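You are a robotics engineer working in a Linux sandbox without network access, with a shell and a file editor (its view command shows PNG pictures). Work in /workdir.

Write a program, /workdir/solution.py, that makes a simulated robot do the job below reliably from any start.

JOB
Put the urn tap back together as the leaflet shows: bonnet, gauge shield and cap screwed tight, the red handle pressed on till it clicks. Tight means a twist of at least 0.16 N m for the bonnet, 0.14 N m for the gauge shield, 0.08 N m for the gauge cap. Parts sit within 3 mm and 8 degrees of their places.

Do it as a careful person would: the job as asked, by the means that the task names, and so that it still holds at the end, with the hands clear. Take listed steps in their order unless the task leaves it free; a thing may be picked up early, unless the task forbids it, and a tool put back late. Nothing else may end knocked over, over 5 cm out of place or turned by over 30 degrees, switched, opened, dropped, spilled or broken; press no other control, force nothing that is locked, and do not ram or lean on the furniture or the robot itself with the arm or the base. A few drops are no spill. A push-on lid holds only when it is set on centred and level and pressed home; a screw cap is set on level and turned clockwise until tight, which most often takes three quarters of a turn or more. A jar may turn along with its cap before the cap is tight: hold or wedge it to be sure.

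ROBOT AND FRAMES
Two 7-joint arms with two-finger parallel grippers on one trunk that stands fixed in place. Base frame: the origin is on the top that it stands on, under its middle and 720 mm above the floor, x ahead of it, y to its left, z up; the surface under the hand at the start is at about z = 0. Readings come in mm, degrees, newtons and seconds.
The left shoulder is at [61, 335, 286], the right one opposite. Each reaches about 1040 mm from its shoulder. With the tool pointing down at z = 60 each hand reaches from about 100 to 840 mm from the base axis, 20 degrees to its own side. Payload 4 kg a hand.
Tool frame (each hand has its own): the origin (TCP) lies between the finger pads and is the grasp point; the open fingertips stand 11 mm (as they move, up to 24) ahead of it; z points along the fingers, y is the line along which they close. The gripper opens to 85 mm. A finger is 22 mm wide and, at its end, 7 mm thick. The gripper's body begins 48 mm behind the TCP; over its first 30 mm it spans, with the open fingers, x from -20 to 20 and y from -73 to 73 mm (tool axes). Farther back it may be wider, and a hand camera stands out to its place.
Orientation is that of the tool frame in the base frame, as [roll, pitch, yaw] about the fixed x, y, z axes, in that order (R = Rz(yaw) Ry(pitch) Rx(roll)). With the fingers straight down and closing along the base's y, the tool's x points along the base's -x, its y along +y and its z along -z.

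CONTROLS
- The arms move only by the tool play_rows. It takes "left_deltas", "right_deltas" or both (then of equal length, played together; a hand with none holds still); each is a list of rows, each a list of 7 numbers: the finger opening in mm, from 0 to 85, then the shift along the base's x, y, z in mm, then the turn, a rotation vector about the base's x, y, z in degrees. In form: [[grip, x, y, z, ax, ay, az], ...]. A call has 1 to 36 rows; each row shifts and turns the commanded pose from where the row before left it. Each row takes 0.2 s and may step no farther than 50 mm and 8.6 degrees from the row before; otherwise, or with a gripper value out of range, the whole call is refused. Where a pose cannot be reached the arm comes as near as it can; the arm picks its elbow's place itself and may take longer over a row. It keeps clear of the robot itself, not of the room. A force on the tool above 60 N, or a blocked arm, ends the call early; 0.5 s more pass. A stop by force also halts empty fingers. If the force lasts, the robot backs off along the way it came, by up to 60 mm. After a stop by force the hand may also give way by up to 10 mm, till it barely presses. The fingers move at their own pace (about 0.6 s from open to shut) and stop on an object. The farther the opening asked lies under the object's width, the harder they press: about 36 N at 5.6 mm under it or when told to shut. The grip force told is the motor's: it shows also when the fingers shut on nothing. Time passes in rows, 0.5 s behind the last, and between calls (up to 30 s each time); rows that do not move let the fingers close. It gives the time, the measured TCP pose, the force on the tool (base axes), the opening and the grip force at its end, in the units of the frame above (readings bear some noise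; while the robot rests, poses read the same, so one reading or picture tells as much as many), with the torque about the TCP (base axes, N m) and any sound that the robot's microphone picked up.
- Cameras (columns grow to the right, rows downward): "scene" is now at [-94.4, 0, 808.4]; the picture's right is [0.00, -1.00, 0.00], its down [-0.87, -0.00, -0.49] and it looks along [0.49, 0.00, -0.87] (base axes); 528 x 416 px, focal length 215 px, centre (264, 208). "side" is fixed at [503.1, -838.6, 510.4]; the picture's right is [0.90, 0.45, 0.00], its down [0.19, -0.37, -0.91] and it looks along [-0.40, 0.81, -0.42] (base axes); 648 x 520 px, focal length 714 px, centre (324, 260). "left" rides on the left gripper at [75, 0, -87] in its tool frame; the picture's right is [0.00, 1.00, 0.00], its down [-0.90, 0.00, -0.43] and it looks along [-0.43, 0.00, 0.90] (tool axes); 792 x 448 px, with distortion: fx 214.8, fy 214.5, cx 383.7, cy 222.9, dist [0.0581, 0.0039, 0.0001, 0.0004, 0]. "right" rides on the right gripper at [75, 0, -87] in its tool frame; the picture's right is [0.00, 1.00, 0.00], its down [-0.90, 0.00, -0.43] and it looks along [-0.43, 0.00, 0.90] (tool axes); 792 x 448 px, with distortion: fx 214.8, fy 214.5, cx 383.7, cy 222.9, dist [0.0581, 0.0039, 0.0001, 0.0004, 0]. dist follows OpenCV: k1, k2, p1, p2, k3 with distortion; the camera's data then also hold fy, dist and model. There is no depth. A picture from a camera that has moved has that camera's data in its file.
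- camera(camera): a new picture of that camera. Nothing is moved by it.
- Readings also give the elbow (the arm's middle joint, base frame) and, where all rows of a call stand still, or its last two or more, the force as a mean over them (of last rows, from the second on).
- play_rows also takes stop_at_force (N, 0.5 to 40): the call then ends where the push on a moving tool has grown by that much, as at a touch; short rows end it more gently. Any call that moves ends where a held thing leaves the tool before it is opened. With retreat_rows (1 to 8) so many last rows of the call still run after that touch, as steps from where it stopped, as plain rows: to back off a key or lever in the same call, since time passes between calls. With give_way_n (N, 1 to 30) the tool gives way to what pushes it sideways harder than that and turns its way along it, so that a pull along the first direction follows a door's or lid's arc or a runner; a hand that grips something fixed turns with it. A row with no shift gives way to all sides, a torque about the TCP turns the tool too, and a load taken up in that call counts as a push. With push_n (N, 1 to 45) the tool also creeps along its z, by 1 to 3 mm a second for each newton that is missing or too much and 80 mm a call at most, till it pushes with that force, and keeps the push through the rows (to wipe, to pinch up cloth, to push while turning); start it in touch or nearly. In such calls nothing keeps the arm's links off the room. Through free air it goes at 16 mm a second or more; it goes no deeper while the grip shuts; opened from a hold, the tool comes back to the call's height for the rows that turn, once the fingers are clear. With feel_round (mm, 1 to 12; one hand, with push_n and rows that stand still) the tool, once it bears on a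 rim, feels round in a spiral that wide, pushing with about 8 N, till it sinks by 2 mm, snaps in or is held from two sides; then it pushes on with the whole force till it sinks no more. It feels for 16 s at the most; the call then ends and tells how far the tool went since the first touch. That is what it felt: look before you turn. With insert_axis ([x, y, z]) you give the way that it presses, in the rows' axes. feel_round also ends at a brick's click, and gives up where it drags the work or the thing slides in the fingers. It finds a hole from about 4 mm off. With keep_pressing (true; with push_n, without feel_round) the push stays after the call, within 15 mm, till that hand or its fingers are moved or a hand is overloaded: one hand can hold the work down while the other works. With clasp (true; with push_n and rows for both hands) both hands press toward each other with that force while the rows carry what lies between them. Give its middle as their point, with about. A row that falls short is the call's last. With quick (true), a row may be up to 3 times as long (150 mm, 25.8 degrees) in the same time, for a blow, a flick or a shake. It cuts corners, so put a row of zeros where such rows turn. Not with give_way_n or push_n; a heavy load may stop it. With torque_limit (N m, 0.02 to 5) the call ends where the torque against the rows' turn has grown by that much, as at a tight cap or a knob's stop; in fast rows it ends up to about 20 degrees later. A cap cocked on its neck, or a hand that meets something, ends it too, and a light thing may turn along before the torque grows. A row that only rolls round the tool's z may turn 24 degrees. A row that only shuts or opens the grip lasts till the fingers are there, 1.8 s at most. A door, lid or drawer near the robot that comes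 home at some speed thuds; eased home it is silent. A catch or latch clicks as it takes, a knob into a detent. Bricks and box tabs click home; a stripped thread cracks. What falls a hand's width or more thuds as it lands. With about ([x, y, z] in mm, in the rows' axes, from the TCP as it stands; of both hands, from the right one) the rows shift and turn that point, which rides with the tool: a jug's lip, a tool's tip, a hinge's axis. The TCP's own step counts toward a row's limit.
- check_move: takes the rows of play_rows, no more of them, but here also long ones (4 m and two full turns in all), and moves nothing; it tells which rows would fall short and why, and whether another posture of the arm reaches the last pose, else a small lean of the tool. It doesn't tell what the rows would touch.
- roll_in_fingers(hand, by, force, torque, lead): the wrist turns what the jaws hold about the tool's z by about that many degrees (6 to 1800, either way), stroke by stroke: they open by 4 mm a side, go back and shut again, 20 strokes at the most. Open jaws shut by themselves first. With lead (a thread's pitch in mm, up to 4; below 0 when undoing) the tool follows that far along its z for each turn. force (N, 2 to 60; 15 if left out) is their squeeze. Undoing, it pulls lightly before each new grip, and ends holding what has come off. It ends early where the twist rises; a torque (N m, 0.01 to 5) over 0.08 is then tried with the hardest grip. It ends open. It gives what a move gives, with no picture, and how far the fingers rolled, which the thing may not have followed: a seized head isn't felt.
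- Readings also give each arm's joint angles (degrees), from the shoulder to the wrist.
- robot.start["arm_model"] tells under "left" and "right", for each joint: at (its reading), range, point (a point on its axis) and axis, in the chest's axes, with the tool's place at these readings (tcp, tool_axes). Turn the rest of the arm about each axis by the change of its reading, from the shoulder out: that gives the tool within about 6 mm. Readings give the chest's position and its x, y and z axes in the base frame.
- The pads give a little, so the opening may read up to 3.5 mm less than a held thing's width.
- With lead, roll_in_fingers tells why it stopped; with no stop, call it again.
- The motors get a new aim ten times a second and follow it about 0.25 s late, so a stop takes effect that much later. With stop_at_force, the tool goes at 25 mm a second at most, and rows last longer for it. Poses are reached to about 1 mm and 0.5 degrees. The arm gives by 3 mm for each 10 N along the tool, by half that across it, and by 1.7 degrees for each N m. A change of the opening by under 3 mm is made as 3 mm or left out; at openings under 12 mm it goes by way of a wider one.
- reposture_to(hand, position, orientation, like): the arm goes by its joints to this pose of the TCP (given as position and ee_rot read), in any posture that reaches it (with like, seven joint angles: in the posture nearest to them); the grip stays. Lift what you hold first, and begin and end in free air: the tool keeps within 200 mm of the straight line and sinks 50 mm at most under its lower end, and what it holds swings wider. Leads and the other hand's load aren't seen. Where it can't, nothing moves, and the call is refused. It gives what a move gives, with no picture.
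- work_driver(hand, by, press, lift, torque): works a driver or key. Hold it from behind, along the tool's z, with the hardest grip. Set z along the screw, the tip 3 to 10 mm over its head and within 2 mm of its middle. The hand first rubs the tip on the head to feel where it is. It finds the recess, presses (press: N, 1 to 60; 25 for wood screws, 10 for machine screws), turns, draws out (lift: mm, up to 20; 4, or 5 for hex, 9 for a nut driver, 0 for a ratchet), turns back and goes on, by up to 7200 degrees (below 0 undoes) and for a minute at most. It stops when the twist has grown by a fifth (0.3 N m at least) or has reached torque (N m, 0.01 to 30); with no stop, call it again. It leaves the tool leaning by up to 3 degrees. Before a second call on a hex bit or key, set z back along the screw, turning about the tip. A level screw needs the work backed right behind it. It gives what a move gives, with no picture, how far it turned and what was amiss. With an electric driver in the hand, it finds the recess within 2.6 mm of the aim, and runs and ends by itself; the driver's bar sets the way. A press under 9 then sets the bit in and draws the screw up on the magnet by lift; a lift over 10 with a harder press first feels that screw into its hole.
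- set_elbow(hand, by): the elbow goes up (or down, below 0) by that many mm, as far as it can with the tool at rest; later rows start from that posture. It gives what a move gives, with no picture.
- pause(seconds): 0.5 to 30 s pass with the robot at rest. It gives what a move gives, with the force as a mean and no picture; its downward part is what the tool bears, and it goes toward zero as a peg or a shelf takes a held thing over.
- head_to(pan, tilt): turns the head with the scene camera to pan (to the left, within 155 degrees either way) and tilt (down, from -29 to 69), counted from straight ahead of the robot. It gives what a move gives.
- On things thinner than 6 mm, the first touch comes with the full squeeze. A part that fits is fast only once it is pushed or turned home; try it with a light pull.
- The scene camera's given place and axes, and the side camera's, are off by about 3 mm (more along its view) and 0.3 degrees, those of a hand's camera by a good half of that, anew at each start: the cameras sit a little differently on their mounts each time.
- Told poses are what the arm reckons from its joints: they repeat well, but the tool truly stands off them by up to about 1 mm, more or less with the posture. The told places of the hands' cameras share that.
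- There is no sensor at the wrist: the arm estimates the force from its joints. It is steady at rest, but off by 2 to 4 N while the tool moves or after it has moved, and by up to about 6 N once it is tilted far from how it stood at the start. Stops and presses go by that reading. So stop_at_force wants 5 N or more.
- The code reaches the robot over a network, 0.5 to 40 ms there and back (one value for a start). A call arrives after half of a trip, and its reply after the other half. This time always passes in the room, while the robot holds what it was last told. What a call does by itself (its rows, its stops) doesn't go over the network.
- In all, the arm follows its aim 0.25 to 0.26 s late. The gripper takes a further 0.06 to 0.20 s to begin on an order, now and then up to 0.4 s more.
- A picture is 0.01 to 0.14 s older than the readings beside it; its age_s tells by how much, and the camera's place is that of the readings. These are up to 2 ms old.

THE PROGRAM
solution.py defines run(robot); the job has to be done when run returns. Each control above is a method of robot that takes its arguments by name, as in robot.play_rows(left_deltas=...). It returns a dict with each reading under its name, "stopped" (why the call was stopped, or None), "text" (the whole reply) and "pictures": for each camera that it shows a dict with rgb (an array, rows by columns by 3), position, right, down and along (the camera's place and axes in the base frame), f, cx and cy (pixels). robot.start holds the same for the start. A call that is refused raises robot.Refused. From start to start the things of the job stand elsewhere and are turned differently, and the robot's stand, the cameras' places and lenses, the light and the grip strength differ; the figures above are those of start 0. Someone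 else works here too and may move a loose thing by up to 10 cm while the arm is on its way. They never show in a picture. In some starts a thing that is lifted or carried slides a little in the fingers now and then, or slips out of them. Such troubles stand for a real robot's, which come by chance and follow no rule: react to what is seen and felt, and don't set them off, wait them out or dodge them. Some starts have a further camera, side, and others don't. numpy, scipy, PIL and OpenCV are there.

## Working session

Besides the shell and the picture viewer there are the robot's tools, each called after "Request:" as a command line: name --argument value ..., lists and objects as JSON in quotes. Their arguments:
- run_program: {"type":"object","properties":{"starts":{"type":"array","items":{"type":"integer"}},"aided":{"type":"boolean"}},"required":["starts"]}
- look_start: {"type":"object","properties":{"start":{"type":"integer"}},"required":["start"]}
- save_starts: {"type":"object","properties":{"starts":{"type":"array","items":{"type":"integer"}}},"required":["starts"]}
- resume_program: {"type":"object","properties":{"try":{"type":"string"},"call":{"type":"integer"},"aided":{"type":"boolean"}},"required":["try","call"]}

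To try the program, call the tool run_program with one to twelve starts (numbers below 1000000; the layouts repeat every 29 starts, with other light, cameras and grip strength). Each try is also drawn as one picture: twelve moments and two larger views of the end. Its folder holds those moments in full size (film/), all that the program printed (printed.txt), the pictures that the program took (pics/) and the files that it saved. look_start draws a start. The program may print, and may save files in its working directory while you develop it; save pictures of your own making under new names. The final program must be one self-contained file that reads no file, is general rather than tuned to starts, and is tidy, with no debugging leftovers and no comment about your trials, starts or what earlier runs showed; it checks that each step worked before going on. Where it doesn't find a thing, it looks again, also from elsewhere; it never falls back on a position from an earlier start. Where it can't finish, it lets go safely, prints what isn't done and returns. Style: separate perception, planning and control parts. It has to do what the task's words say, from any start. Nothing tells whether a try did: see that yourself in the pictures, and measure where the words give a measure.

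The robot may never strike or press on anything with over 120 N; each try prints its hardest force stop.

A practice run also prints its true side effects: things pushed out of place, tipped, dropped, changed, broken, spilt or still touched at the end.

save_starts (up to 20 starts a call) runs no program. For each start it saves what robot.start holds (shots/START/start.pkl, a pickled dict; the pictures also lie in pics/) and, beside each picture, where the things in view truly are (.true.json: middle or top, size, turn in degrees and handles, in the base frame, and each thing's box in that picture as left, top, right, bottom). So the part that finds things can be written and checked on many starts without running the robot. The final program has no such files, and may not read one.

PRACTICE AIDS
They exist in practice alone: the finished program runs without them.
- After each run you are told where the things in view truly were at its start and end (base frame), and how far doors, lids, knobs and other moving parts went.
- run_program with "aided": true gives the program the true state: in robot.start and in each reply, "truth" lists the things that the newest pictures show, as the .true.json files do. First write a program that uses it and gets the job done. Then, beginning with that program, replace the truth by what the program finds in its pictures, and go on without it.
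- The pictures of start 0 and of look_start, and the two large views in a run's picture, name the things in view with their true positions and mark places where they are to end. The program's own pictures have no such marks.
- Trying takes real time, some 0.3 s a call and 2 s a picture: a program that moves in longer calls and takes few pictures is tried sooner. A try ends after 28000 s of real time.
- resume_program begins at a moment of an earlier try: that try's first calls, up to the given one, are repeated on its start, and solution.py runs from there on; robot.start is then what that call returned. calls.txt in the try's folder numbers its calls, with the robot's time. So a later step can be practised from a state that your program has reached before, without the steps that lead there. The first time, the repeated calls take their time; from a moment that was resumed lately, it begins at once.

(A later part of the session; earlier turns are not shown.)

View /workdir/v/sealrim.png

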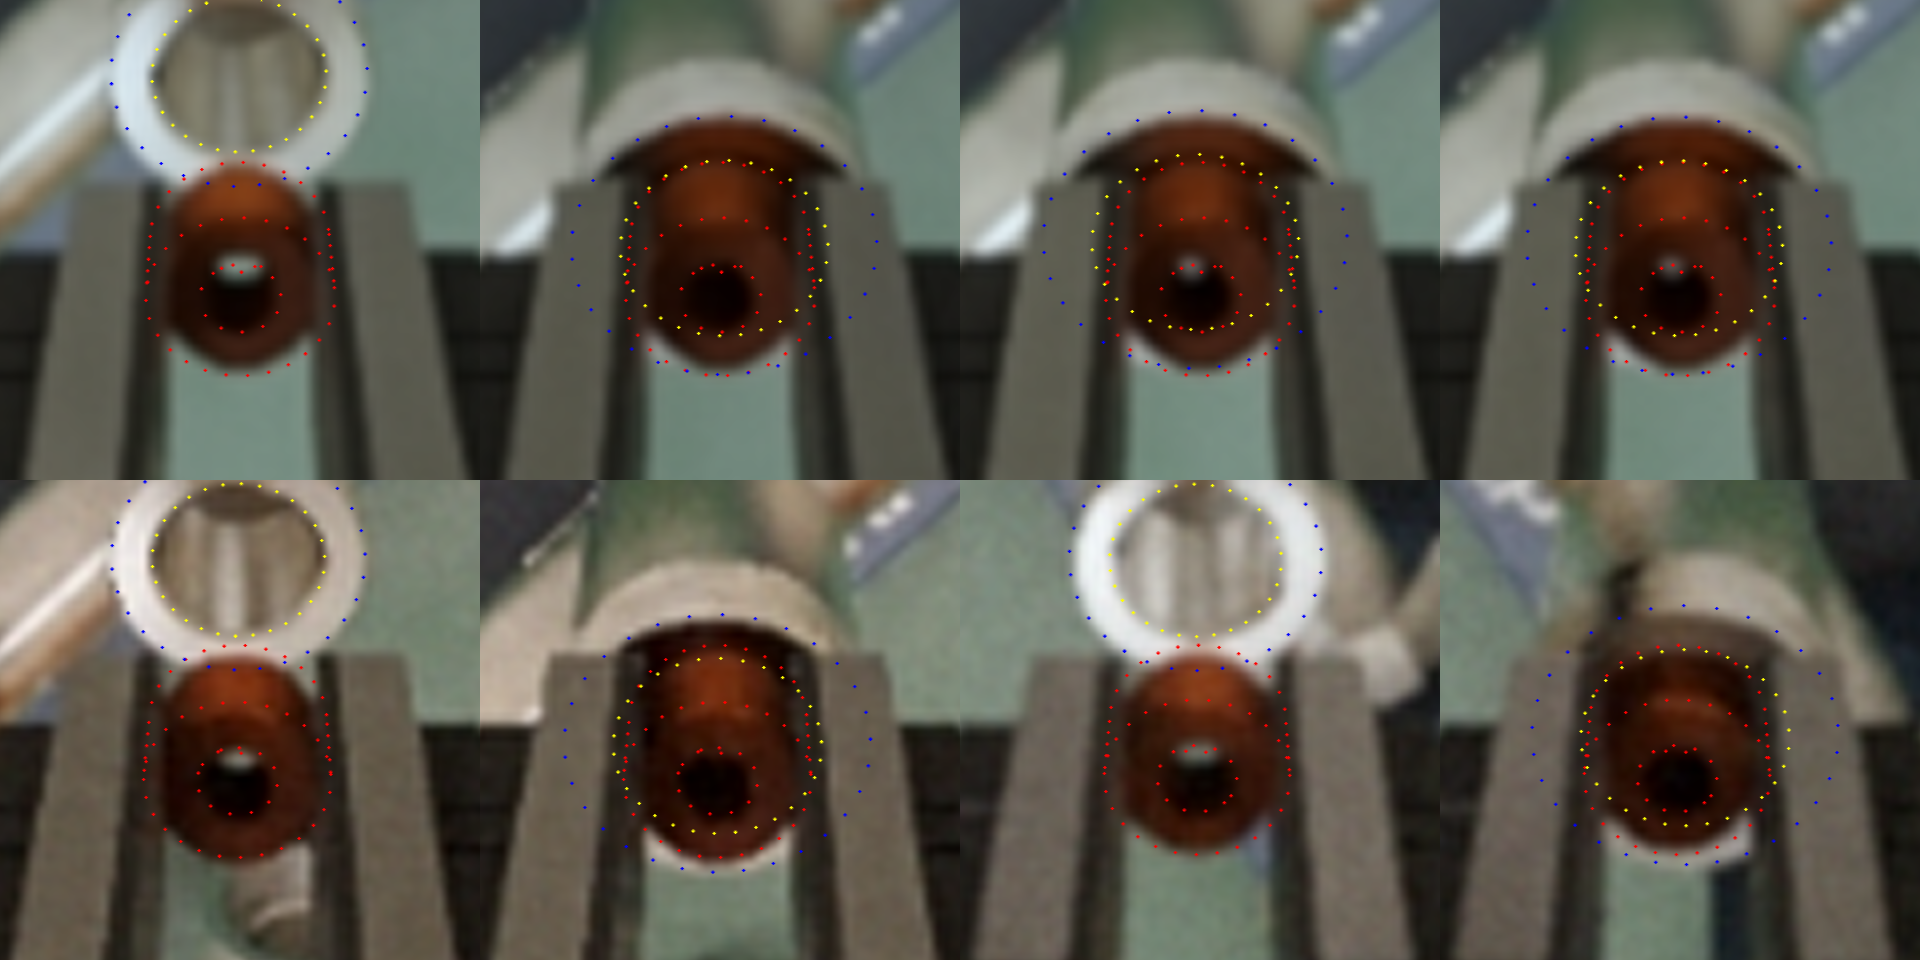

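```bash
cd /workdir && wc -l src/*.py && cat src/a_*.py src/b_*.py src/c_*.py
```

```text
   119 src/a_geometry.py
   153 src/b_shapes.py
   183 src/c_models.py
   106 src/d_view.py
    97 src/e_fit.py
    89 src/f_colour.py
   346 src/g_find.py
   127 src/h_kin.py
   270 src/i_plan.py
   217 src/m_arm.py
   344 src/p_job.py
  2051 total
"""Reassemble the urn tap with a two-armed robot, in the order of its leaflet.

Lengths are in mm, angles in degrees, places in the robot's base frame unless said otherwise.
Sections: geometry and models, perception, planning, control, the job.
"""
from contextlib import suppress
from copy import copy
from dataclasses import dataclass, field
from functools import reduce
from itertools import accumulate, chain, cycle, islice, product
from types import SimpleNamespace

import cv2
import numpy as np
from scipy import ndimage
from scipy.spatial.transform import Rotation

# ======================================================================================
# Geometry
# ======================================================================================

HANDS = ("left", "right")
X, Y, Z = np.eye(3)
LEVEL = X + Y


def unit(v):
    v = np.asarray(v, float)
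    return v / np.maximum(np.linalg.norm(v, axis=-1, keepdims=True), 1e-12)


def turn(axis, degrees):
    """Rotation matrix about an axis."""
    return Rotation.from_rotvec(unit(axis) * np.radians(degrees)).as_matrix()


def heading(degrees):
    """Level unit vector."""
    return np.array([np.cos(np.radians(degrees)), np.sin(np.radians(degrees)), 0.0])


def bearing(v):
    return np.degrees(np.arctan2(v[1], v[0]))


def wrap(degrees, period=360.0):
    return (degrees + period / 2) % period - period / 2


def level_distance(a, b):
    return np.linalg.norm((a - b) * LEVEL, axis=-1)


def angle_between(a, b):
    return np.degrees(np.arccos(np.clip(unit(a) @ unit(b), -1, 1)))


def swing(a, b):
    """The shortest rotation that takes direction a to direction b."""
    axis = np.cross(a, b)
    if np.linalg.norm(axis) < 1e-9:
        axis = np.cross(a, X if abs(a[0]) < 0.9 else Y)
    return turn(axis, angle_between(a, b))


@dataclass(frozen=True)
class Pose:
    """A frame: origin p, and axes as the columns of R."""
    p: np.ndarray
    R: np.ndarray = field(default_factory=lambda: np.eye(3))

    def __matmul__(self, other):
        return Pose(self.p + self.R @ other.p, self.R @ other.R)

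    def inverse(self):
        return Pose(-self.R.T @ self.p, self.R.T)

    def apply(self, points):
        return np.asarray(points, float) @ self.R.T + self.p

    def local(self, points):
        return (np.asarray(points, float) - self.p) @ self.R

    def shifted(self, by):
        return Pose(self.p + by, self.R)

    def turned(self, R, about=None):
        about = self.p if about is None else about
        return Pose(about + R @ (self.p - about), R @ self.R)

    def toward(self, other, share):
        """The pose that far along the straight way to another."""
        spin = Rotation.from_matrix(other.R @ self.R.T).as_rotvec()
        return Pose(self.p + share * (other.p - self.p), Rotation.from_rotvec(share * spin).as_matrix() @ self.R)

    def gap(self, other):
        """Distance and angle to another pose."""
        return np.linalg.norm(other.p - self.p), np.degrees(Rotation.from_matrix(other.R @ self.R.T).magnitude())

    def at_height(self, z):
        return Pose(self.p * LEVEL + z * Z, self.R)

    def backed(self, by):
        """The pose drawn back along its own z."""
        return self.shifted(-by * self.axis)

    @property
    def axis(self):
        return self.R[:, 2]


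def at(x=0.0, y=0.0, z=0.0, R=np.eye(3)):
    return Pose(np.array([x, y, z], float), R)


def tool_down(yaw):
    """Tool axes with the fingers straight down and the hand's camera on the side that yaw names."""
    return np.column_stack([heading(yaw), heading(yaw - 90), -Z])


# ======================================================================================
# Shapes
# ======================================================================================


def line_samples(a, b, spacing):
    """Points along a straight edge, with their tangents."""
    a, b = np.asarray(a, float), np.asarray(b, float)
    n = max(int(np.linalg.norm(b - a) / spacing), 1)
    return a + (np.arange(n)[:, None] + 0.5) / n * (b - a), np.tile(unit(b - a), (n, 1))


def ring_samples(radius, height, spacing):
    """Points round a circle about z, with their tangents."""
    a = np.linspace(0, 2 * np.pi, max(int(2 * np.pi * radius / spacing), 12), endpoint=False)
    return (np.column_stack([radius * np.cos(a), radius * np.sin(a), np.full(len(a), height)]),
            np.column_stack([-np.sin(a), np.cos(a), 0 * a]))


def joined(samples):
    return tuple(np.concatenate(column) for column in zip(*samples))


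def box_distance(beyond):
    """Distance from a box, given how far points lie beyond it in each direction; below 0 inside."""
    return np.linalg.norm(np.maximum(beyond, 0), axis=-1) + np.minimum(beyond.max(-1), 0)


class Lathe:
    """A body turned about z. Outline and bore are lists of (height, radius), from below."""

    def __init__(self, outline, bore=(), rings=None, sides=True):
        self.outline = np.array(outline, float)
        self.bore = np.array(bore, float).reshape(-1, 2)
        ends = self.outline[[0, -1], 0]
        self.rings = rings or list(outline) + [(h, r) for h, r in bore if h in ends]
        self.sides = sides

    def radius(self, height):
        return np.interp(height, *self.outline.T, left=-1, right=-1)

    def inside(self, points):
        r, h = np.hypot(points[..., 0], points[..., 1]), points[..., 2]
        solid = r < self.radius(h)
        return solid & (r > np.interp(h, *self.bore.T, left=-1, right=-1)) if len(self.bore) else solid

    def distance(self, points):
        """From points to the cylinder that encloses it."""
        h = points[..., 2]
        return box_distance(np.stack([np.hypot(points[..., 0], points[..., 1]) - self.outline[:, 1].max(),
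                                      np.maximum(self.outline[0, 0] - h, h - self.outline[-1, 0])], -1))

    def edges(self, eye, spacing):
        """The sharp rings, and the lines where the side turns away from an eye."""
        samples = [ring_samples(r, h, spacing) for h, r in self.rings]
        for (h0, r0), (h1, r1) in zip(self.outline, self.outline[1:]):
            if self.sides and h1 - h0 > spacing:
                cosine = (r0 + (r1 - r0) / (h1 - h0) * (eye[2] - h0)) / max(np.hypot(*eye[:2]), 1e-6)
                for side in (-1, 1) if abs(cosine) < 1 else ():
                    out = heading(bearing(eye) + side * np.degrees(np.arccos(cosine)))
                    samples.append(line_samples(r0 * out + h0 * Z, r1 * out + h1 * Z, spacing))
        return joined(samples)

    def hulls(self):
        """Convex pieces, each as its corner points."""
        around = np.array([heading(a) for a in range(0, 360, 20)])
        return [np.vstack([r0 * around + h0 * Z, r1 * around + h1 * Z])
                for (h0, r0), (h1, r1) in zip(self.outline, self.outline[1:]) if h1 > h0]


class Block:
    """A box from corner low to corner high; its width along x may flare toward the top."""

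    def __init__(self, low, high, flare=0.0):
        self.low, self.high, self.flare = np.array(low, float), np.array(high, float), flare
        self.corners = np.array([[x + side * flare * top, y, z] for side, x in ((-1, low[0]), (1, high[0]))
                                 for y in (low[1], high[1]) for top, z in enumerate((low[2], high[2]))], float)

    def inside(self, points):
        more = self.flare * (points[..., 2:] - self.low[2]) / (self.high[2] - self.low[2]) * X
        return ((points > self.low - more) & (points < self.high + more)).all(-1)

    def distance(self, points):
        return box_distance(np.maximum(self.corners.min(0) - points, points - self.corners.max(0)))

    def skin(self, spacing):
        """Points that cover its faces."""
        grid = np.stack(np.meshgrid(*[np.linspace(a, b, int(np.ceil((b - a) / spacing)) + 1)
                                      for a, b in zip(self.low, self.high)]), -1).reshape(-1, 3)
        return grid[((grid == self.low) | (grid == self.high)).any(1)]

    def edges(self, eye, spacing):
        return joined(line_samples(self.corners[i], self.corners[i | bit], spacing)
                      for i in range(8) for bit in (1, 2, 4) if not i & bit)

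    def hulls(self):
        return [self.corners]


class Shape:
    """A thing made of pieces, each with its pose. Plain pieces hide edges but show none."""

    def __init__(self, *pieces, plain=(), spacing=1.2):
        def posed(group):
            return [piece if isinstance(piece, tuple) else (piece, at()) for piece in group]
        self.drawn, self.spacing, self.filters = posed(pieces), spacing, []
        self.pieces = self.drawn + posed(plain)
        self.hulls = [pose.apply(hull) for piece, pose in self.pieces for hull in piece.hulls()]
        self.corners = np.vstack(self.hulls)

    def inside(self, points):
        return np.any([piece.inside(pose.local(points)) for piece, pose in self.pieces], axis=0)

    def distance(self, points):
        return np.min([piece.distance(pose.local(points)) for piece, pose in self.pieces], axis=0)

    def placed(self, pose):
        """Its convex pieces when it has this pose."""
        return [pose.apply(hull) for hull in self.hulls]

    def hides(self, points, eye):
        """Whether the thing stands between points and an eye."""
        steps = np.concatenate([np.arange(0.7, 12, 1.2), np.arange(12, 130, 2.5)])
        return self.inside(points[:, None] + unit(eye - points)[:, None] * steps[:, None]).any(1)

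    def only(self, wanted):
        """The same shape, showing only the edge points for which wanted(points, eye) holds."""
        shape = copy(self)
        shape.filters = self.filters + [wanted]
        return shape

    def finer(self):
        """The same shape with twice as many edge points, for a close look."""
        shape = copy(self)
        shape.spacing = self.spacing / 2
        return shape

    def behind(self, other, pose):
        """The same shape, less the edges that another one hides, whose pose is given in this one's frame."""
        return self.only(lambda points, eye: ~other.hides(pose.local(points), pose.local(eye)))

    def edges(self, eye):
        """Points and tangents of the edges that an eye sees."""
        samples = []
        for piece, pose in self.drawn:
            points, tangents = piece.edges(pose.local(eye), self.spacing)
            samples.append((pose.apply(points), tangents @ pose.R.T))
        points, tangents = joined(samples)
        for wanted in self.filters + [lambda points, eye: ~self.hides(points, eye)]:
            kept = wanted(points, eye)
            points, tangents = points[kept], tangents[kept]
        return points, tangents


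# ======================================================================================
# Models of the tap, its parts and the robot
# ======================================================================================


def ring(radius, low, high, bore=None):
    """An upright cylinder of which only the top face gives sharp edges."""
    return Lathe([(low, radius), (high, radius)], [(high - 26, bore), (high, bore)] if bore else (),
                 rings=[(high, r) for r in (radius, bore) if r], sides=False)


@dataclass
class Kind:
    """What is known of a thing beforehand. Its frame has the origin in the middle of its underside."""
    label: str
    shape: Shape
    colour: str
    grip: float = 0.0  # the fingertips' height on it when it is taken from straight above
    waists: tuple = ()  # the heights at which it can be taken in any other way, the best first
    squeeze: float = 0.0  # the opening to ask for
    dip: float = 0.0  # how far its axis slopes when it lies
    two_ended: bool = False  # either end may be up
    soft: bool = False  # it gives between the fingers
    level: float = 99.0  # its colour is looked for no higher than this
    crisp: tuple = (0, 0)  # standing and lying, it shows at least this share of its edges from close by

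    def __post_init__(self):
        corners = self.shape.corners
        self.height = corners[:, 2].max()
        self.middle = self.height / 2 * Z
        self.round = all(isinstance(piece, Lathe) for piece, _ in self.shape.pieces)
        self.clear = self.colour == "glass"  # standing, it shows little but its top rim
        self.long = np.ptp(corners, axis=0).max() > 45

    def girth(self, height):
        """Across it at a height."""
        return 2 * self.shape.corners[abs(self.shape.corners[:, 2] - height) < 9, 0].max(
            initial=self.shape.pieces[0][0].radius(height))

    @property
    def width(self):
        """Across it where it is taken from straight above."""
        return self.girth(self.waists[0]) if self.round else 2 * self.shape.pieces[1][0].high[1]

    def resting(self, tilt, place=(0, 0), yaw=0.0, on_edge=False):
        """Its pose on the table, upright (0), lying (90) or upside down (180), with its middle over a place."""
        flat = tilt == 90 and not on_edge
        R = turn(Z, yaw) @ turn(Y, tilt + self.dip * flat) @ turn(Z, 90 * flat)
        return Pose(np.array([*(place[:2] - (R @ self.middle)[:2]), -(self.shape.corners @ R[2]).min()]), R)


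WIDE_RIM, NARROW_RIM, NARROW_X = 72.0, 90.0, 67.9  # the tap's frame stands under its wide socket, x along the pipe

TAP = Kind("tap body", Shape(
    Block([-33.9, -33.4, 0], [135, 33.4, 6.5]), Block([106.5, -19.5, 7], [117.3, 19.5, 71.5]),
    ring(15.3, 40, WIDE_RIM, 12.1), (ring(11.9, 40, NARROW_RIM, 8.1), at(NARROW_X)),
    *[(ring(4.7, 6, 12), at(x, y)) for x in (-24.1, 126.8) for y in (-25, 25)],
    plain=[(Lathe([(0, 11), (105, 11)]), at(z=48, R=turn(Y, 90))), Block([96, -16, 32], [106, 16, 64]),
           Lathe([(18, 8), (40, 8)])], spacing=2.0), "navy", level=6)
BLOCK = Kind("draining block", Shape(Block([-50, -20, 0], [50, 20, 18]), (ring(4.2, 6, 18), at(-25)),
                                     (ring(7.5, 6, 18), at(25)), spacing=2.0), "white")
TUBE_IN_BLOCK = at(25, 0, 4)

PARTS = dict(  # in the order in which they are looked for, the plainest to see first
    bonnet=Kind("bonnet", Shape(Lathe(
        [(0, 20.2), (23, 20.3), (41.5, 14)], [(0, 16.5), (14, 16.5), (28, 4.6), (41.5, 4.6)],
        rings=[(0, 20.2), (0, 16.5), (41.5, 14), (41.5, 4.6)])), "black", grip=8, waists=(14, 3), squeeze=30),
    cap=Kind("gauge cap", Shape(Lathe(
        [(0, 15.7), (13.5, 15.7), (15, 14.2)], [(0, 12.8), (11, 12.8)], rings=[(0, 15.7), (0, 12.8), (15, 14.2)])),
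        "yellow", grip=3, waists=(9, 2), crisp=(0.65, 0.45)),
    cup=Kind("seat cup", Shape(Lathe([(0, 8.5), (3, 10.6), (22, 10.6)], [(6, 4.8), (22, 4.8)])),
             "blue", grip=14, waists=(16, 4), squeeze=16.5, soft=True),
    handle=Kind("tap handle", Shape(Lathe([(0, 10), (16.2, 10)], [(0, 5), (12, 5)]),
                                    Block([-6.9, -4.7, 16.2], [6.9, 4.7, 49.4], 3.7)), "red", grip=20, waists=(12, 42), dip=8.7),
    seal=Kind("gauge seal", Shape(Lathe([(0, 7), (8, 7)], [(0, 3), (8, 3)]), spacing=0.8),
              "orange", grip=4, waists=(6,), squeeze=8, two_ended=True, soft=True),
    stem=Kind("valve stem", Shape(Lathe(
        [(0, 3.1), (2, 4), (14, 4), (14, 7.9), (17.3, 7.9), (17.3, 4), (50.7, 4), (52.5, 3.1)],
        rings=[(0, 3.1), (14, 7.9), (17.3, 7.9), (17.3, 4), (52.3, 3.3)])), "green", grip=30, waists=(38,), dip=6.7, level=12),
    shield=Kind("gauge shield", Shape(Lathe(
        [(0, 15.8), (14, 15.8), (14, 11.8), (96, 11.8)], [(0, 12.5), (10, 12.5), (10, 8.5), (96, 8.5)])),
        "metal", grip=76, waists=(81, 55, 7), dip=2.8),
    spring=Kind("valve spring", Shape(Lathe([(0, 7.2), (16, 7.2)], [(0, 5.3), (16, 5.3)])),
                "metal", grip=4, waists=(10,), squeeze=8, two_ended=True, crisp=(0.58, 0)),
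    tube=Kind("sight tube", Shape(Lathe([(0, 7), (100, 7)], [(0, 5.3), (100, 5.3)])),
              "glass", grip=76, waists=(85, 50), squeeze=10, two_ended=True),
)


@dataclass(frozen=True)
class Step:
    """One picture of the leaflet: a part, its place along the pipe, and the heights of its underside on its way in."""
    part: str
    x: float
    meets: float  # where it first has to fit into or over something
    rests: float  # where it is let go, or its thread begins
    home: float  # where it ends
    over: str = ""  # the part that it has to fit first; otherwise that is the socket
    centred: float = 0.0  # where it has to be over the socket's middle, if that differs
    torque: float = 0.0  # the twist that it is screwed down with, N m
    clicks: bool = False
    play: float = 2.5  # how far above where it rests it may stop and still be in
    slack: float = 3.0  # how far above its place it may seem to be in a picture
    sunk: bool = False  # it ends out of the light, deep in its socket

    @property
    def clears(self):
        """The height of what stands in its place before it."""
        return step_of(self.over).home + PARTS[self.over].height if self.over else self.meets


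STEPS = (Step("cup", 0, WIDE_RIM, 58.5, 57.5),
         Step("stem", 0, 79.5, 66, 65.5, over="cup", slack=3.5),
         Step("spring", 0, 118, 85, 83, over="stem", slack=5),
         Step("bonnet", 0, 80.5, 69.5, 64.3, over="stem", centred=73, torque=0.3, play=5),
         Step("handle", 0, 118, 109, 106, over="stem", clicks=True, slack=6),
         Step("seal", NARROW_X, NARROW_RIM, 86.3, 66, play=1.4, sunk=True),
         Step("tube", NARROW_X, NARROW_RIM, 74.3, 74, slack=7),
         Step("shield", NARROW_X, 165, 88, 82, over="tube", centred=94, torque=0.3, play=6),
         Step("cap", NARROW_X, 178, 177, 172, over="shield", torque=0.2, play=4))


def step_of(name):
    return next(step for step in STEPS if step.part == name)


MAST = Shape(Lathe([(0, 50), (45, 50)]), Lathe([(45, 38), (85, 38)]), Block([-105, -27, 85], [77, 27, 105]),
             (Lathe([(0, 18), (660, 18)]), at(z=105, R=turn(Y, -14))))
ARM_FOOT = Shape(Lathe([(0, 48), (290, 48)]))

CAMERA_OFFSET, PAD_HALF = 75.0, 11.0  # along the tool's x
HAND_BODY = np.vstack(
    [block.skin(14) for block in (Block([20, -17, -116], [99, 17, -78]), Block([-64, -25, -119], [-38, 25, -76]),
                                  Block([-45, -48, -174], [79, 48, -141]))]
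    + [ring_samples(44 if z > -170 else 54, z, 22)[0] for z in range(-95, -370, -22)])
FINGER_EDGES = np.array([
    [[10.32, 48.62, 8.04], [9.83, 42.35, 8.48]], [[8.15, 42.65, 10.84], [-4.46, 42.65, 11.04]],
    [[-11.2, 42.65, 5.08], [-11.26, 42.65, -23.98]], [[10.17, 49.48, 2.24], [11.1, 48.51, 7.34]],
    [[6.67, 55.95, -21.04], [6.93, 55.62, -5.07]], [[16.74, 33.31, -62.78], [16.71, 40.26, -54.6]],
    [[9.62, 14.66, -48.32], [9.47, 7.72, -48.25]], [[9.65, 6.94, -48.6], [9.55, 0.95, -50.16]],
    [[6.19, 66.94, -32.74], [6.69, 60.49, -30.93]], [[-12.43, 62.28, -39.45], [-12.41, 60.82, -50.65]],
    [[7.62, 22.65, -53.93], [7.76, 20.14, -51.74]], [[7.53, 19.47, -51.19], [7.52, 16.09, -49.72]],
    [[11.52, 72.04, -56.12], [11.49, 74.04, -40.6]]])


def fingertips(opening):
    """How far the fingertips stand ahead of the TCP."""
    return np.sqrt(57.5 ** 2 - (37 - (85.4 - opening) / 2) ** 2) - 33


def finger_blocks(opening):
    """Pads, knuckles and links of both fingers, in the tool frame."""
    tip, y = fingertips(opening), opening / 2
    one = [([-PAD_HALF, y, tip - 8], [PAD_HALF, y + 8, tip]), ([-PAD_HALF, y, tip - 38], [PAD_HALF, y + 13, tip - 8]),
           ([-20, y, tip - 58], [20, y + 32, tip - 38]), ([-20, 0, -95], [20, max(y + 32, 64), tip - 58])]
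    return [Block(low, high) for low, high in one] + [
        Block([low[0], -high[1], low[2]], [high[0], -low[1], high[2]]) for low, high in one]


def hand_points(opening, load=None):
    """Points all over a hand and what it holds, in the tool frame."""
    points = [HAND_BODY] + [block.skin(8 if block.high[0] < 20 else 14) for block in finger_blocks(opening)]
    if load:
        points.append(load.pose.apply(load.kind.shape.corners[::2]))
    return np.vstack(points)


@dataclass
class Load:
    """A part in a hand, with its pose in the tool frame."""
    name: str
    pose: Pose
    last_place: np.ndarray = None  # of its middle in the room, while it was held

    @property
    def kind(self):
        return PARTS[self.name]


class Trouble(Exception):
    """Something did not go as planned."""
```

```bash
cd /workdir && cat src/d_*.py src/e_*.py src/f_*.py
```

```text
# ======================================================================================
# Perception
# ======================================================================================


class View:
    """A picture with the pinhole camera that took it."""

    def __init__(self, picture, pose=None):
        self.rgb = np.asarray(picture["rgb"], np.uint8)
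        self.pose = pose or self.told_pose(picture)
        self.focal = np.array([picture["f"], picture.get("fy", picture["f"])], float)
        self.centre = np.array([picture["cx"], picture["cy"]], float) - 0.5
        self.dist = np.array(picture.get("dist", np.zeros(5)), float)
        self.cache = {}
        self.covered = np.zeros(self.rgb.shape[:2], np.uint8)

    @staticmethod
    def told_pose(picture):
        axes = np.column_stack([picture["right"], picture["down"], picture["along"]])
        return Pose(np.array(picture["position"], float), Rotation.from_matrix(axes).as_matrix())

    def project(self, points):
        """Pixels of points; those behind the camera or far off its axis land outside the picture."""
        c = self.pose.local(points)
        x, y = np.moveaxis(np.clip(c[..., :2] / np.maximum(c[..., 2:], 1e-3), -4, 4), -1, 0)
        k1, k2, p1, p2, k3 = self.dist
        r2 = x * x + y * y
        grow = 1 + r2 * (k1 + r2 * (k2 + r2 * k3))
        bent = np.stack([x * grow + 2 * p1 * x * y + p2 * (r2 + 2 * x * x),
                         y * grow + 2 * p2 * x * y + p1 * (r2 + 2 * y * y)], -1)
        return np.where(c[..., 2:] > 1, bent * self.focal + self.centre, -1e3)

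    def rays(self, pixels):
        matrix = np.array([[self.focal[0], 0, self.centre[0]], [0, self.focal[1], self.centre[1]], [0, 0, 1]])
        flat = cv2.undistortPointsIter(np.asarray(pixels, float).reshape(-1, 1, 2), matrix, self.dist, None, None,
                                       (cv2.TERM_CRITERIA_COUNT, 30, 0))[:, 0]
        return unit(np.column_stack([flat, np.ones(len(flat))]) @ self.pose.R.T)

    def on_level(self, pixels, z):
        """Where the rays of pixels meet the level z."""
        rays = self.rays(pixels)
        return self.pose.p + rays * (z - self.pose.p[2]) / np.minimum(rays[:, 2:], -1e-3)

    def sees(self, pixels, border=3):
        return ((pixels > border) & (pixels < np.array(self.rgb.shape[1::-1]) - 1 - border)).all(-1)

    def draw(self, mask, hulls):
        """Fill the outlines of convex pieces into a mask."""
        for hull in hulls:
            pixels = self.project(hull)
            pixels = pixels[pixels[:, 0] > -999]
            if len(pixels) > 2:
                cv2.fillConvexPoly(mask, cv2.convexHull(np.round(pixels * 8).astype(np.int32)), 1, shift=3)
        return mask

    def cover(self, hulls):
        """The same view, less what these convex pieces stand in front of."""
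        view = copy(self)
        view.covered = self.covered | cv2.dilate(self.draw(np.zeros_like(self.covered), hulls), np.ones((5, 5)))
        return view

    def seen_from(self, frame):
        """The same view, with the camera's pose given in another frame."""
        view = copy(self)
        view.pose = frame.inverse() @ self.pose
        return view

    def open_at(self, pixels):
        """Whether pixels are in the picture and not covered."""
        inside = self.sees(pixels)
        column, row = np.moveaxis(np.round(pixels * inside[..., None]).astype(int), -1, 0)
        return inside & (self.covered[row, column] == 0)

    def shows(self, points):
        return self.open_at(self.project(points))

    def normals(self, points, tangents):
        """Pixels of edge points, and the edges' normals in the picture."""
        pixels = self.project(points)
        along = unit(self.project(points + 0.2 * tangents) - pixels)
        return pixels, along[:, ::-1] * [1, -1]

    def steepness(self, pixels, normals):
        """How fast the colour changes across edges at pixels (any shape that ends in points by 2)."""
        if "slopes" not in self.cache:
            smooth = cv2.GaussianBlur(self.rgb.astype(np.float32), (0, 0), 0.6)
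            self.cache["slopes"] = [np.int16(4 * cv2.Scharr(smooth, cv2.CV_32F, *order)) for order in ((1, 0), (0, 1))]
        grid = pixels.reshape(-1, len(normals), 2).astype(np.float32)
        dx, dy = (cv2.remap(slope, grid, None, cv2.INTER_CUBIC) / 128 for slope in self.cache["slopes"])
        across = np.linalg.norm(dx * normals[:, :1] + dy * normals[:, 1:], axis=-1)
        along = np.linalg.norm(dx * normals[:, 1:] - dy * normals[:, :1], axis=-1)
        return np.maximum(across - 0.5 * along, 0).reshape(pixels.shape[:-1])

    def nearest_edges(self, pixels, normals, reach):
        """How far along its normal the picture's edge lies from each pixel, and how clear it is (0 to 1)."""
        steps = np.arange(-reach - 0.25, reach + 0.3, 0.25)
        steep = self.steepness(pixels + steps[:, None, None] * normals, normals)
        before, here, after = steep[:-2], steep[1:-1], steep[2:]
        peaks = np.where((here >= before) & (here > after), here, 0)
        best = (np.sqrt(peaks) * np.exp(-0.5 * (steps[1:-1, None] / reach) ** 2)).argmax(0), np.arange(len(pixels))
        bend = np.maximum(2 * here[best] - before[best] - after[best], 1e-6)
        offsets = steps[1:-1][best[0]] + 0.125 * np.clip((after[best] - before[best]) / bend, -1, 1)
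        return offsets, np.clip((peaks[best] - 3) / 12, 0, 1)


@dataclass
class Match:
    """A fitted pose, and how well the pictures bear it out."""
    pose: Pose
    score: float = 0.0  # the share of the shape's edges that are seen
    edges: int = 0  # how many edge points were looked for
    colour: float = 0.0  # the share of its silhouette that has its colour
    footprint: float = 0.0  # how well its patch on the table's map stands out

    @property
    def evidence(self):
        return self.edges * (self.score - 0.35)

    @property
    def convincing(self):
        """Edges and colour bear it out, or the edges do so well that the colour may be lost in glare."""
        return self.score > (0.27 if self.colour > 0.25 else 0.7 if self.colour > 0.05 else 0.8)


def fit(shape, guess, views, spread, pivot=np.zeros(3), axes=np.eye(3), reaches=(4, 3, 2, 1.5, 1.2, 1.2)):
    """Move a shape until its edges lie on those in the pictures.

    spread tells how far the guess may be off: three shifts along axes, and three turns about them at the shape's pivot.
    """
    centre, state = guess.apply(pivot), np.zeros(6)
    spread = np.maximum(np.array(spread, float), 1e-3)
    pose, score = guess, 0.0
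    for reach in reaches:
        slopes, offsets, clarity = [], [], []
        for view in views:
            points, tangents = shape.edges(pose.local(view.pose.p))
            wanted = view.shows(pose.apply(points))
            if wanted.sum() < 6:
                continue
            points = pose.apply(points[wanted])
            pixels, normals = view.normals(points, tangents[wanted] @ pose.R.T)
            offset, clear = view.nearest_edges(pixels, normals, reach)
            push = np.column_stack([((view.project(points + 0.1 * a) - pixels) * normals).sum(1) / 0.1 for a in axes.T])
            lever = np.radians((points - pose.apply(pivot)) @ axes)
            slopes.append(np.hstack([push, np.cross(lever, push)]))
            offsets.append(offset)
            clarity.append(clear)
        if not slopes:
            return Match(guess)
        slopes, offsets, clarity = np.vstack(slopes), np.concatenate(offsets), np.concatenate(clarity)
        step, noise = np.zeros(6), 0.25 ** 2 * max(len(offsets) / 25, 1)
        for _ in range(4):
            weights = clarity / (1 + ((offsets - slopes @ step) / max(reach / 3, 0.4)) ** 2) ** 2 / noise
            step = np.linalg.solve(slopes.T @ (slopes * weights[:, None]) + np.diag(spread ** -2),
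                                   slopes.T @ (weights * offsets) - state / spread ** 2)
        state += step
        spin = Rotation.from_rotvec(np.radians(axes @ state[3:])).as_matrix()
        pose = guess.turned(spin, centre).shifted(axes @ state[:3])
        score = np.mean((abs(offsets - slopes @ step) < 0.7) * np.minimum(2 * clarity, 1))
    return Match(pose, score, len(offsets))


def shift_search(shape, guesses, views, shifts):
    """The guess, with one of the shifts added, whose edges lie best on those in the pictures."""
    best, found = -1.0, guesses[0]
    for guess in guesses:
        total, count = np.zeros((2, len(shifts)))
        for view in views:
            points, tangents = (a[::len(a) // 140 + 1] for a in shape.edges(guess.local(view.pose.p)))
            if len(points) < 6:
                continue
            _, normals = view.normals(guess.apply(points), tangents @ guess.R.T)
            pixels = view.project(guess.apply(points) + shifts[:, None])
            shown = view.open_at(pixels)
            total += (np.sqrt(np.minimum(view.steepness(pixels, normals), 16)) * shown).sum(1)
            count += shown.sum(1)
        merit = total / (count + 0.15 * count.max() + 1)
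        if merit.max() > best:
            best, found = merit.max(), guess.shifted(shifts[merit.argmax()])
    return found


def level_shifts(reach, step):
    steps = np.arange(-int(reach / step), int(reach / step) + 1) * step
    shifts = np.array([[x, y, 0] for x in steps for y in steps])
    return shifts[np.linalg.norm(shifts, axis=1) <= reach]


def camera_mount(picture, tool):
    """Where a hand's camera sits on its tool, from the outline of the open fingers in its picture."""
    view = View(picture, tool.inverse() @ View.told_pose(picture))
    edges = joined(line_samples(a * side, b * side, np.linalg.norm(b - a) / 8.5)
                   for a, b in FINGER_EDGES for side in ([1, 1, 1], [1, -1, 1]))
    outline = SimpleNamespace(edges=lambda eye: edges)
    shifts = np.mgrid[-5:6, -5:6, -5:6].reshape(3, -1).T
    _, normals = view.normals(*edges)
    sharp = np.minimum(view.steepness(view.project(edges[0] + shifts[:, None]), normals), 20).mean(1)
    match = fit(outline, at(*shifts[sharp.argmax()]), [view], [3, 3, 3, 0.15, 0.15, 0.15], pivot=view.pose.p,
                reaches=(3, 2, 1.5, 1.5))
    return match.pose.inverse() @ view.pose


def ramp(values, low, high):
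    return np.clip((values - low) / (high - low), 0, 1)


def tints(view):
    """Red and blue over green, and lightness, of each pixel: logarithms, counted from those of the green mat."""
    logs = np.log(cv2.GaussianBlur(view.rgb.astype(np.float32), (0, 0), 0.7) + 8)
    tint = np.dstack([logs[..., 0] - logs[..., 1], logs[..., 2] - logs[..., 1], logs[..., 1]])
    sample = tint[::3, ::3].reshape(-1, 3)
    green = -sample[:, :2].mean(1)
    sample = sample[(green > 0.08) & (green < 0.3) & (abs(sample[:, 0] - sample[:, 1]) < 0.35) & (sample[:, 2] > 4.3)]
    if len(sample) < 50:
        return tint - np.float32([-0.12, -0.18, 4.95])
    counts, *bins = np.histogram2d(sample[:, 0], sample[:, 1], 40, [[-0.5, 0.3]] * 2)
    peak = np.unravel_index(ndimage.gaussian_filter(counts, 1).argmax(), counts.shape)
    near = np.hypot(*(sample[:, :2] - [bins[0][peak[0]], bins[1][peak[1]]]).T) < 0.08
    return tint - np.median(sample[near], 0)


def likeness(view, colour):
    """How well each pixel fits a colour, from 0 to 255."""
    if "tints" not in view.cache:
        view.cache["tints"] = np.float16(tints(view))
    if colour not in view.cache:
        red, blue, light = np.moveaxis(np.float32(view.cache["tints"]), -1, 0)
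        strength, hue = np.hypot(red, blue), np.degrees(np.arctan2(blue, red))
        grey = ramp(np.hypot(red - 0.17, blue - 0.08), 0.22, 0.12) * ramp(strength, 0.06, 0.13)
        if colour in HUES:
            middle, spread, least = HUES[colour]
            like = ramp(abs(wrap(hue - middle)), 1.4 * spread, spread) * ramp(strength, 0.6 * least, least)
        elif colour == "mat":
            like = (strength < 0.09) & (light > -0.7)
        elif colour == "bare":
            wood = (np.hypot(red - 0.36, blue + 0.1) < 0.14) & (abs(light) < 0.6)
            like = np.maximum(likeness(view, "mat") > 0, cv2.morphologyEx(np.uint8(wood), cv2.MORPH_OPEN, np.ones((9, 9))))
        else:
            like = dict(black=grey * ramp(light, -0.25, -0.55), white=grey * ramp(light, -0.05, 0.15),
                        metal=np.maximum(grey * ramp(light, -1.0, -0.5), ramp(light, 0.25, 0.45) * (strength < 0.35)),
                        glass=ramp(light - cv2.medianBlur(np.uint8(np.clip(light * 100 + 128, 0, 255)), 41) / 100 + 1.28,
                                   0.02, 0.08) * (strength < 0.2))[colour]
        view.cache[colour] = np.uint8(255 * np.float32(like))
    return view.cache[colour]


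HUES = dict(blue=(140, 14, 0.35), green=(220, 20, 0.35), red=(4, 13, 0.55), orange=(-40, 14, 0.5),
            yellow=(-70, 11, 0.45), navy=(100, 25, 0.25), rust=(-20, 22, 0.5))  # hue, its spread, least strength


def sampled(view, colour, points):
    """Likeness to a colour (0 to 1) where points appear, and whether they do."""
    pixels = view.project(points).astype(np.float32)
    flat = pixels.reshape(-1, pixels.shape[-2], 2)
    shown = cv2.remap(1 - view.covered, flat, None, cv2.INTER_NEAREST).reshape(pixels.shape[:-1]) > 0
    return cv2.remap(likeness(view, colour), flat, None, cv2.INTER_LINEAR).reshape(shown.shape) / 255 * shown, shown


CELL = 2.5
GROUND = np.moveaxis(np.mgrid[-130:650:CELL, -620:720:CELL, 0:1], 0, -1)[:, :, 0]


def cell_of(points):
    """Row and column in a map of the table."""
    cells = np.round((np.asarray(points)[..., :2] - GROUND[0, 0, :2]) / CELL).astype(int)
    return tuple(np.moveaxis(np.clip(cells, 0, np.array(GROUND.shape[:2]) - 1), -1, 0))


def colour_map(views, colour, level):
    """A map of the table: how much the views agree that there is this colour at this height."""
    total, weights = 0.0, 1e-9
    for view in views:
        like, shown = sampled(view, colour, GROUND + level * Z)
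        weight = shown * (300 / np.linalg.norm(GROUND - view.pose.p, axis=-1)) ** 4
        total, weights = total + like * weight, weights + weight
    return np.float32(total / weights)


def bare_map(views, level):
    """A map of the table: 1 where some view sees bare table through this height, 0 where none does, a half where unseen."""
    bare, shown = np.any([np.array(sampled(view, "bare", GROUND + level * Z)) > 0.5 for view in views], axis=0)
    return np.float32(np.where(shown, bare, 0.5))


def far_edge(views):
    """How far ahead the mat ends, which is where the wall stands."""
    beyond = GROUND + 400 * X
    mat = np.any([ndimage.binary_opening(sampled(view, "mat", beyond)[0] > 0.5, np.ones((9, 9))) for view in views], axis=0)
    return beyond[mat.sum(1) > 40, 0, 0].max(initial=GROUND[-1, 0, 0] - 50)
```

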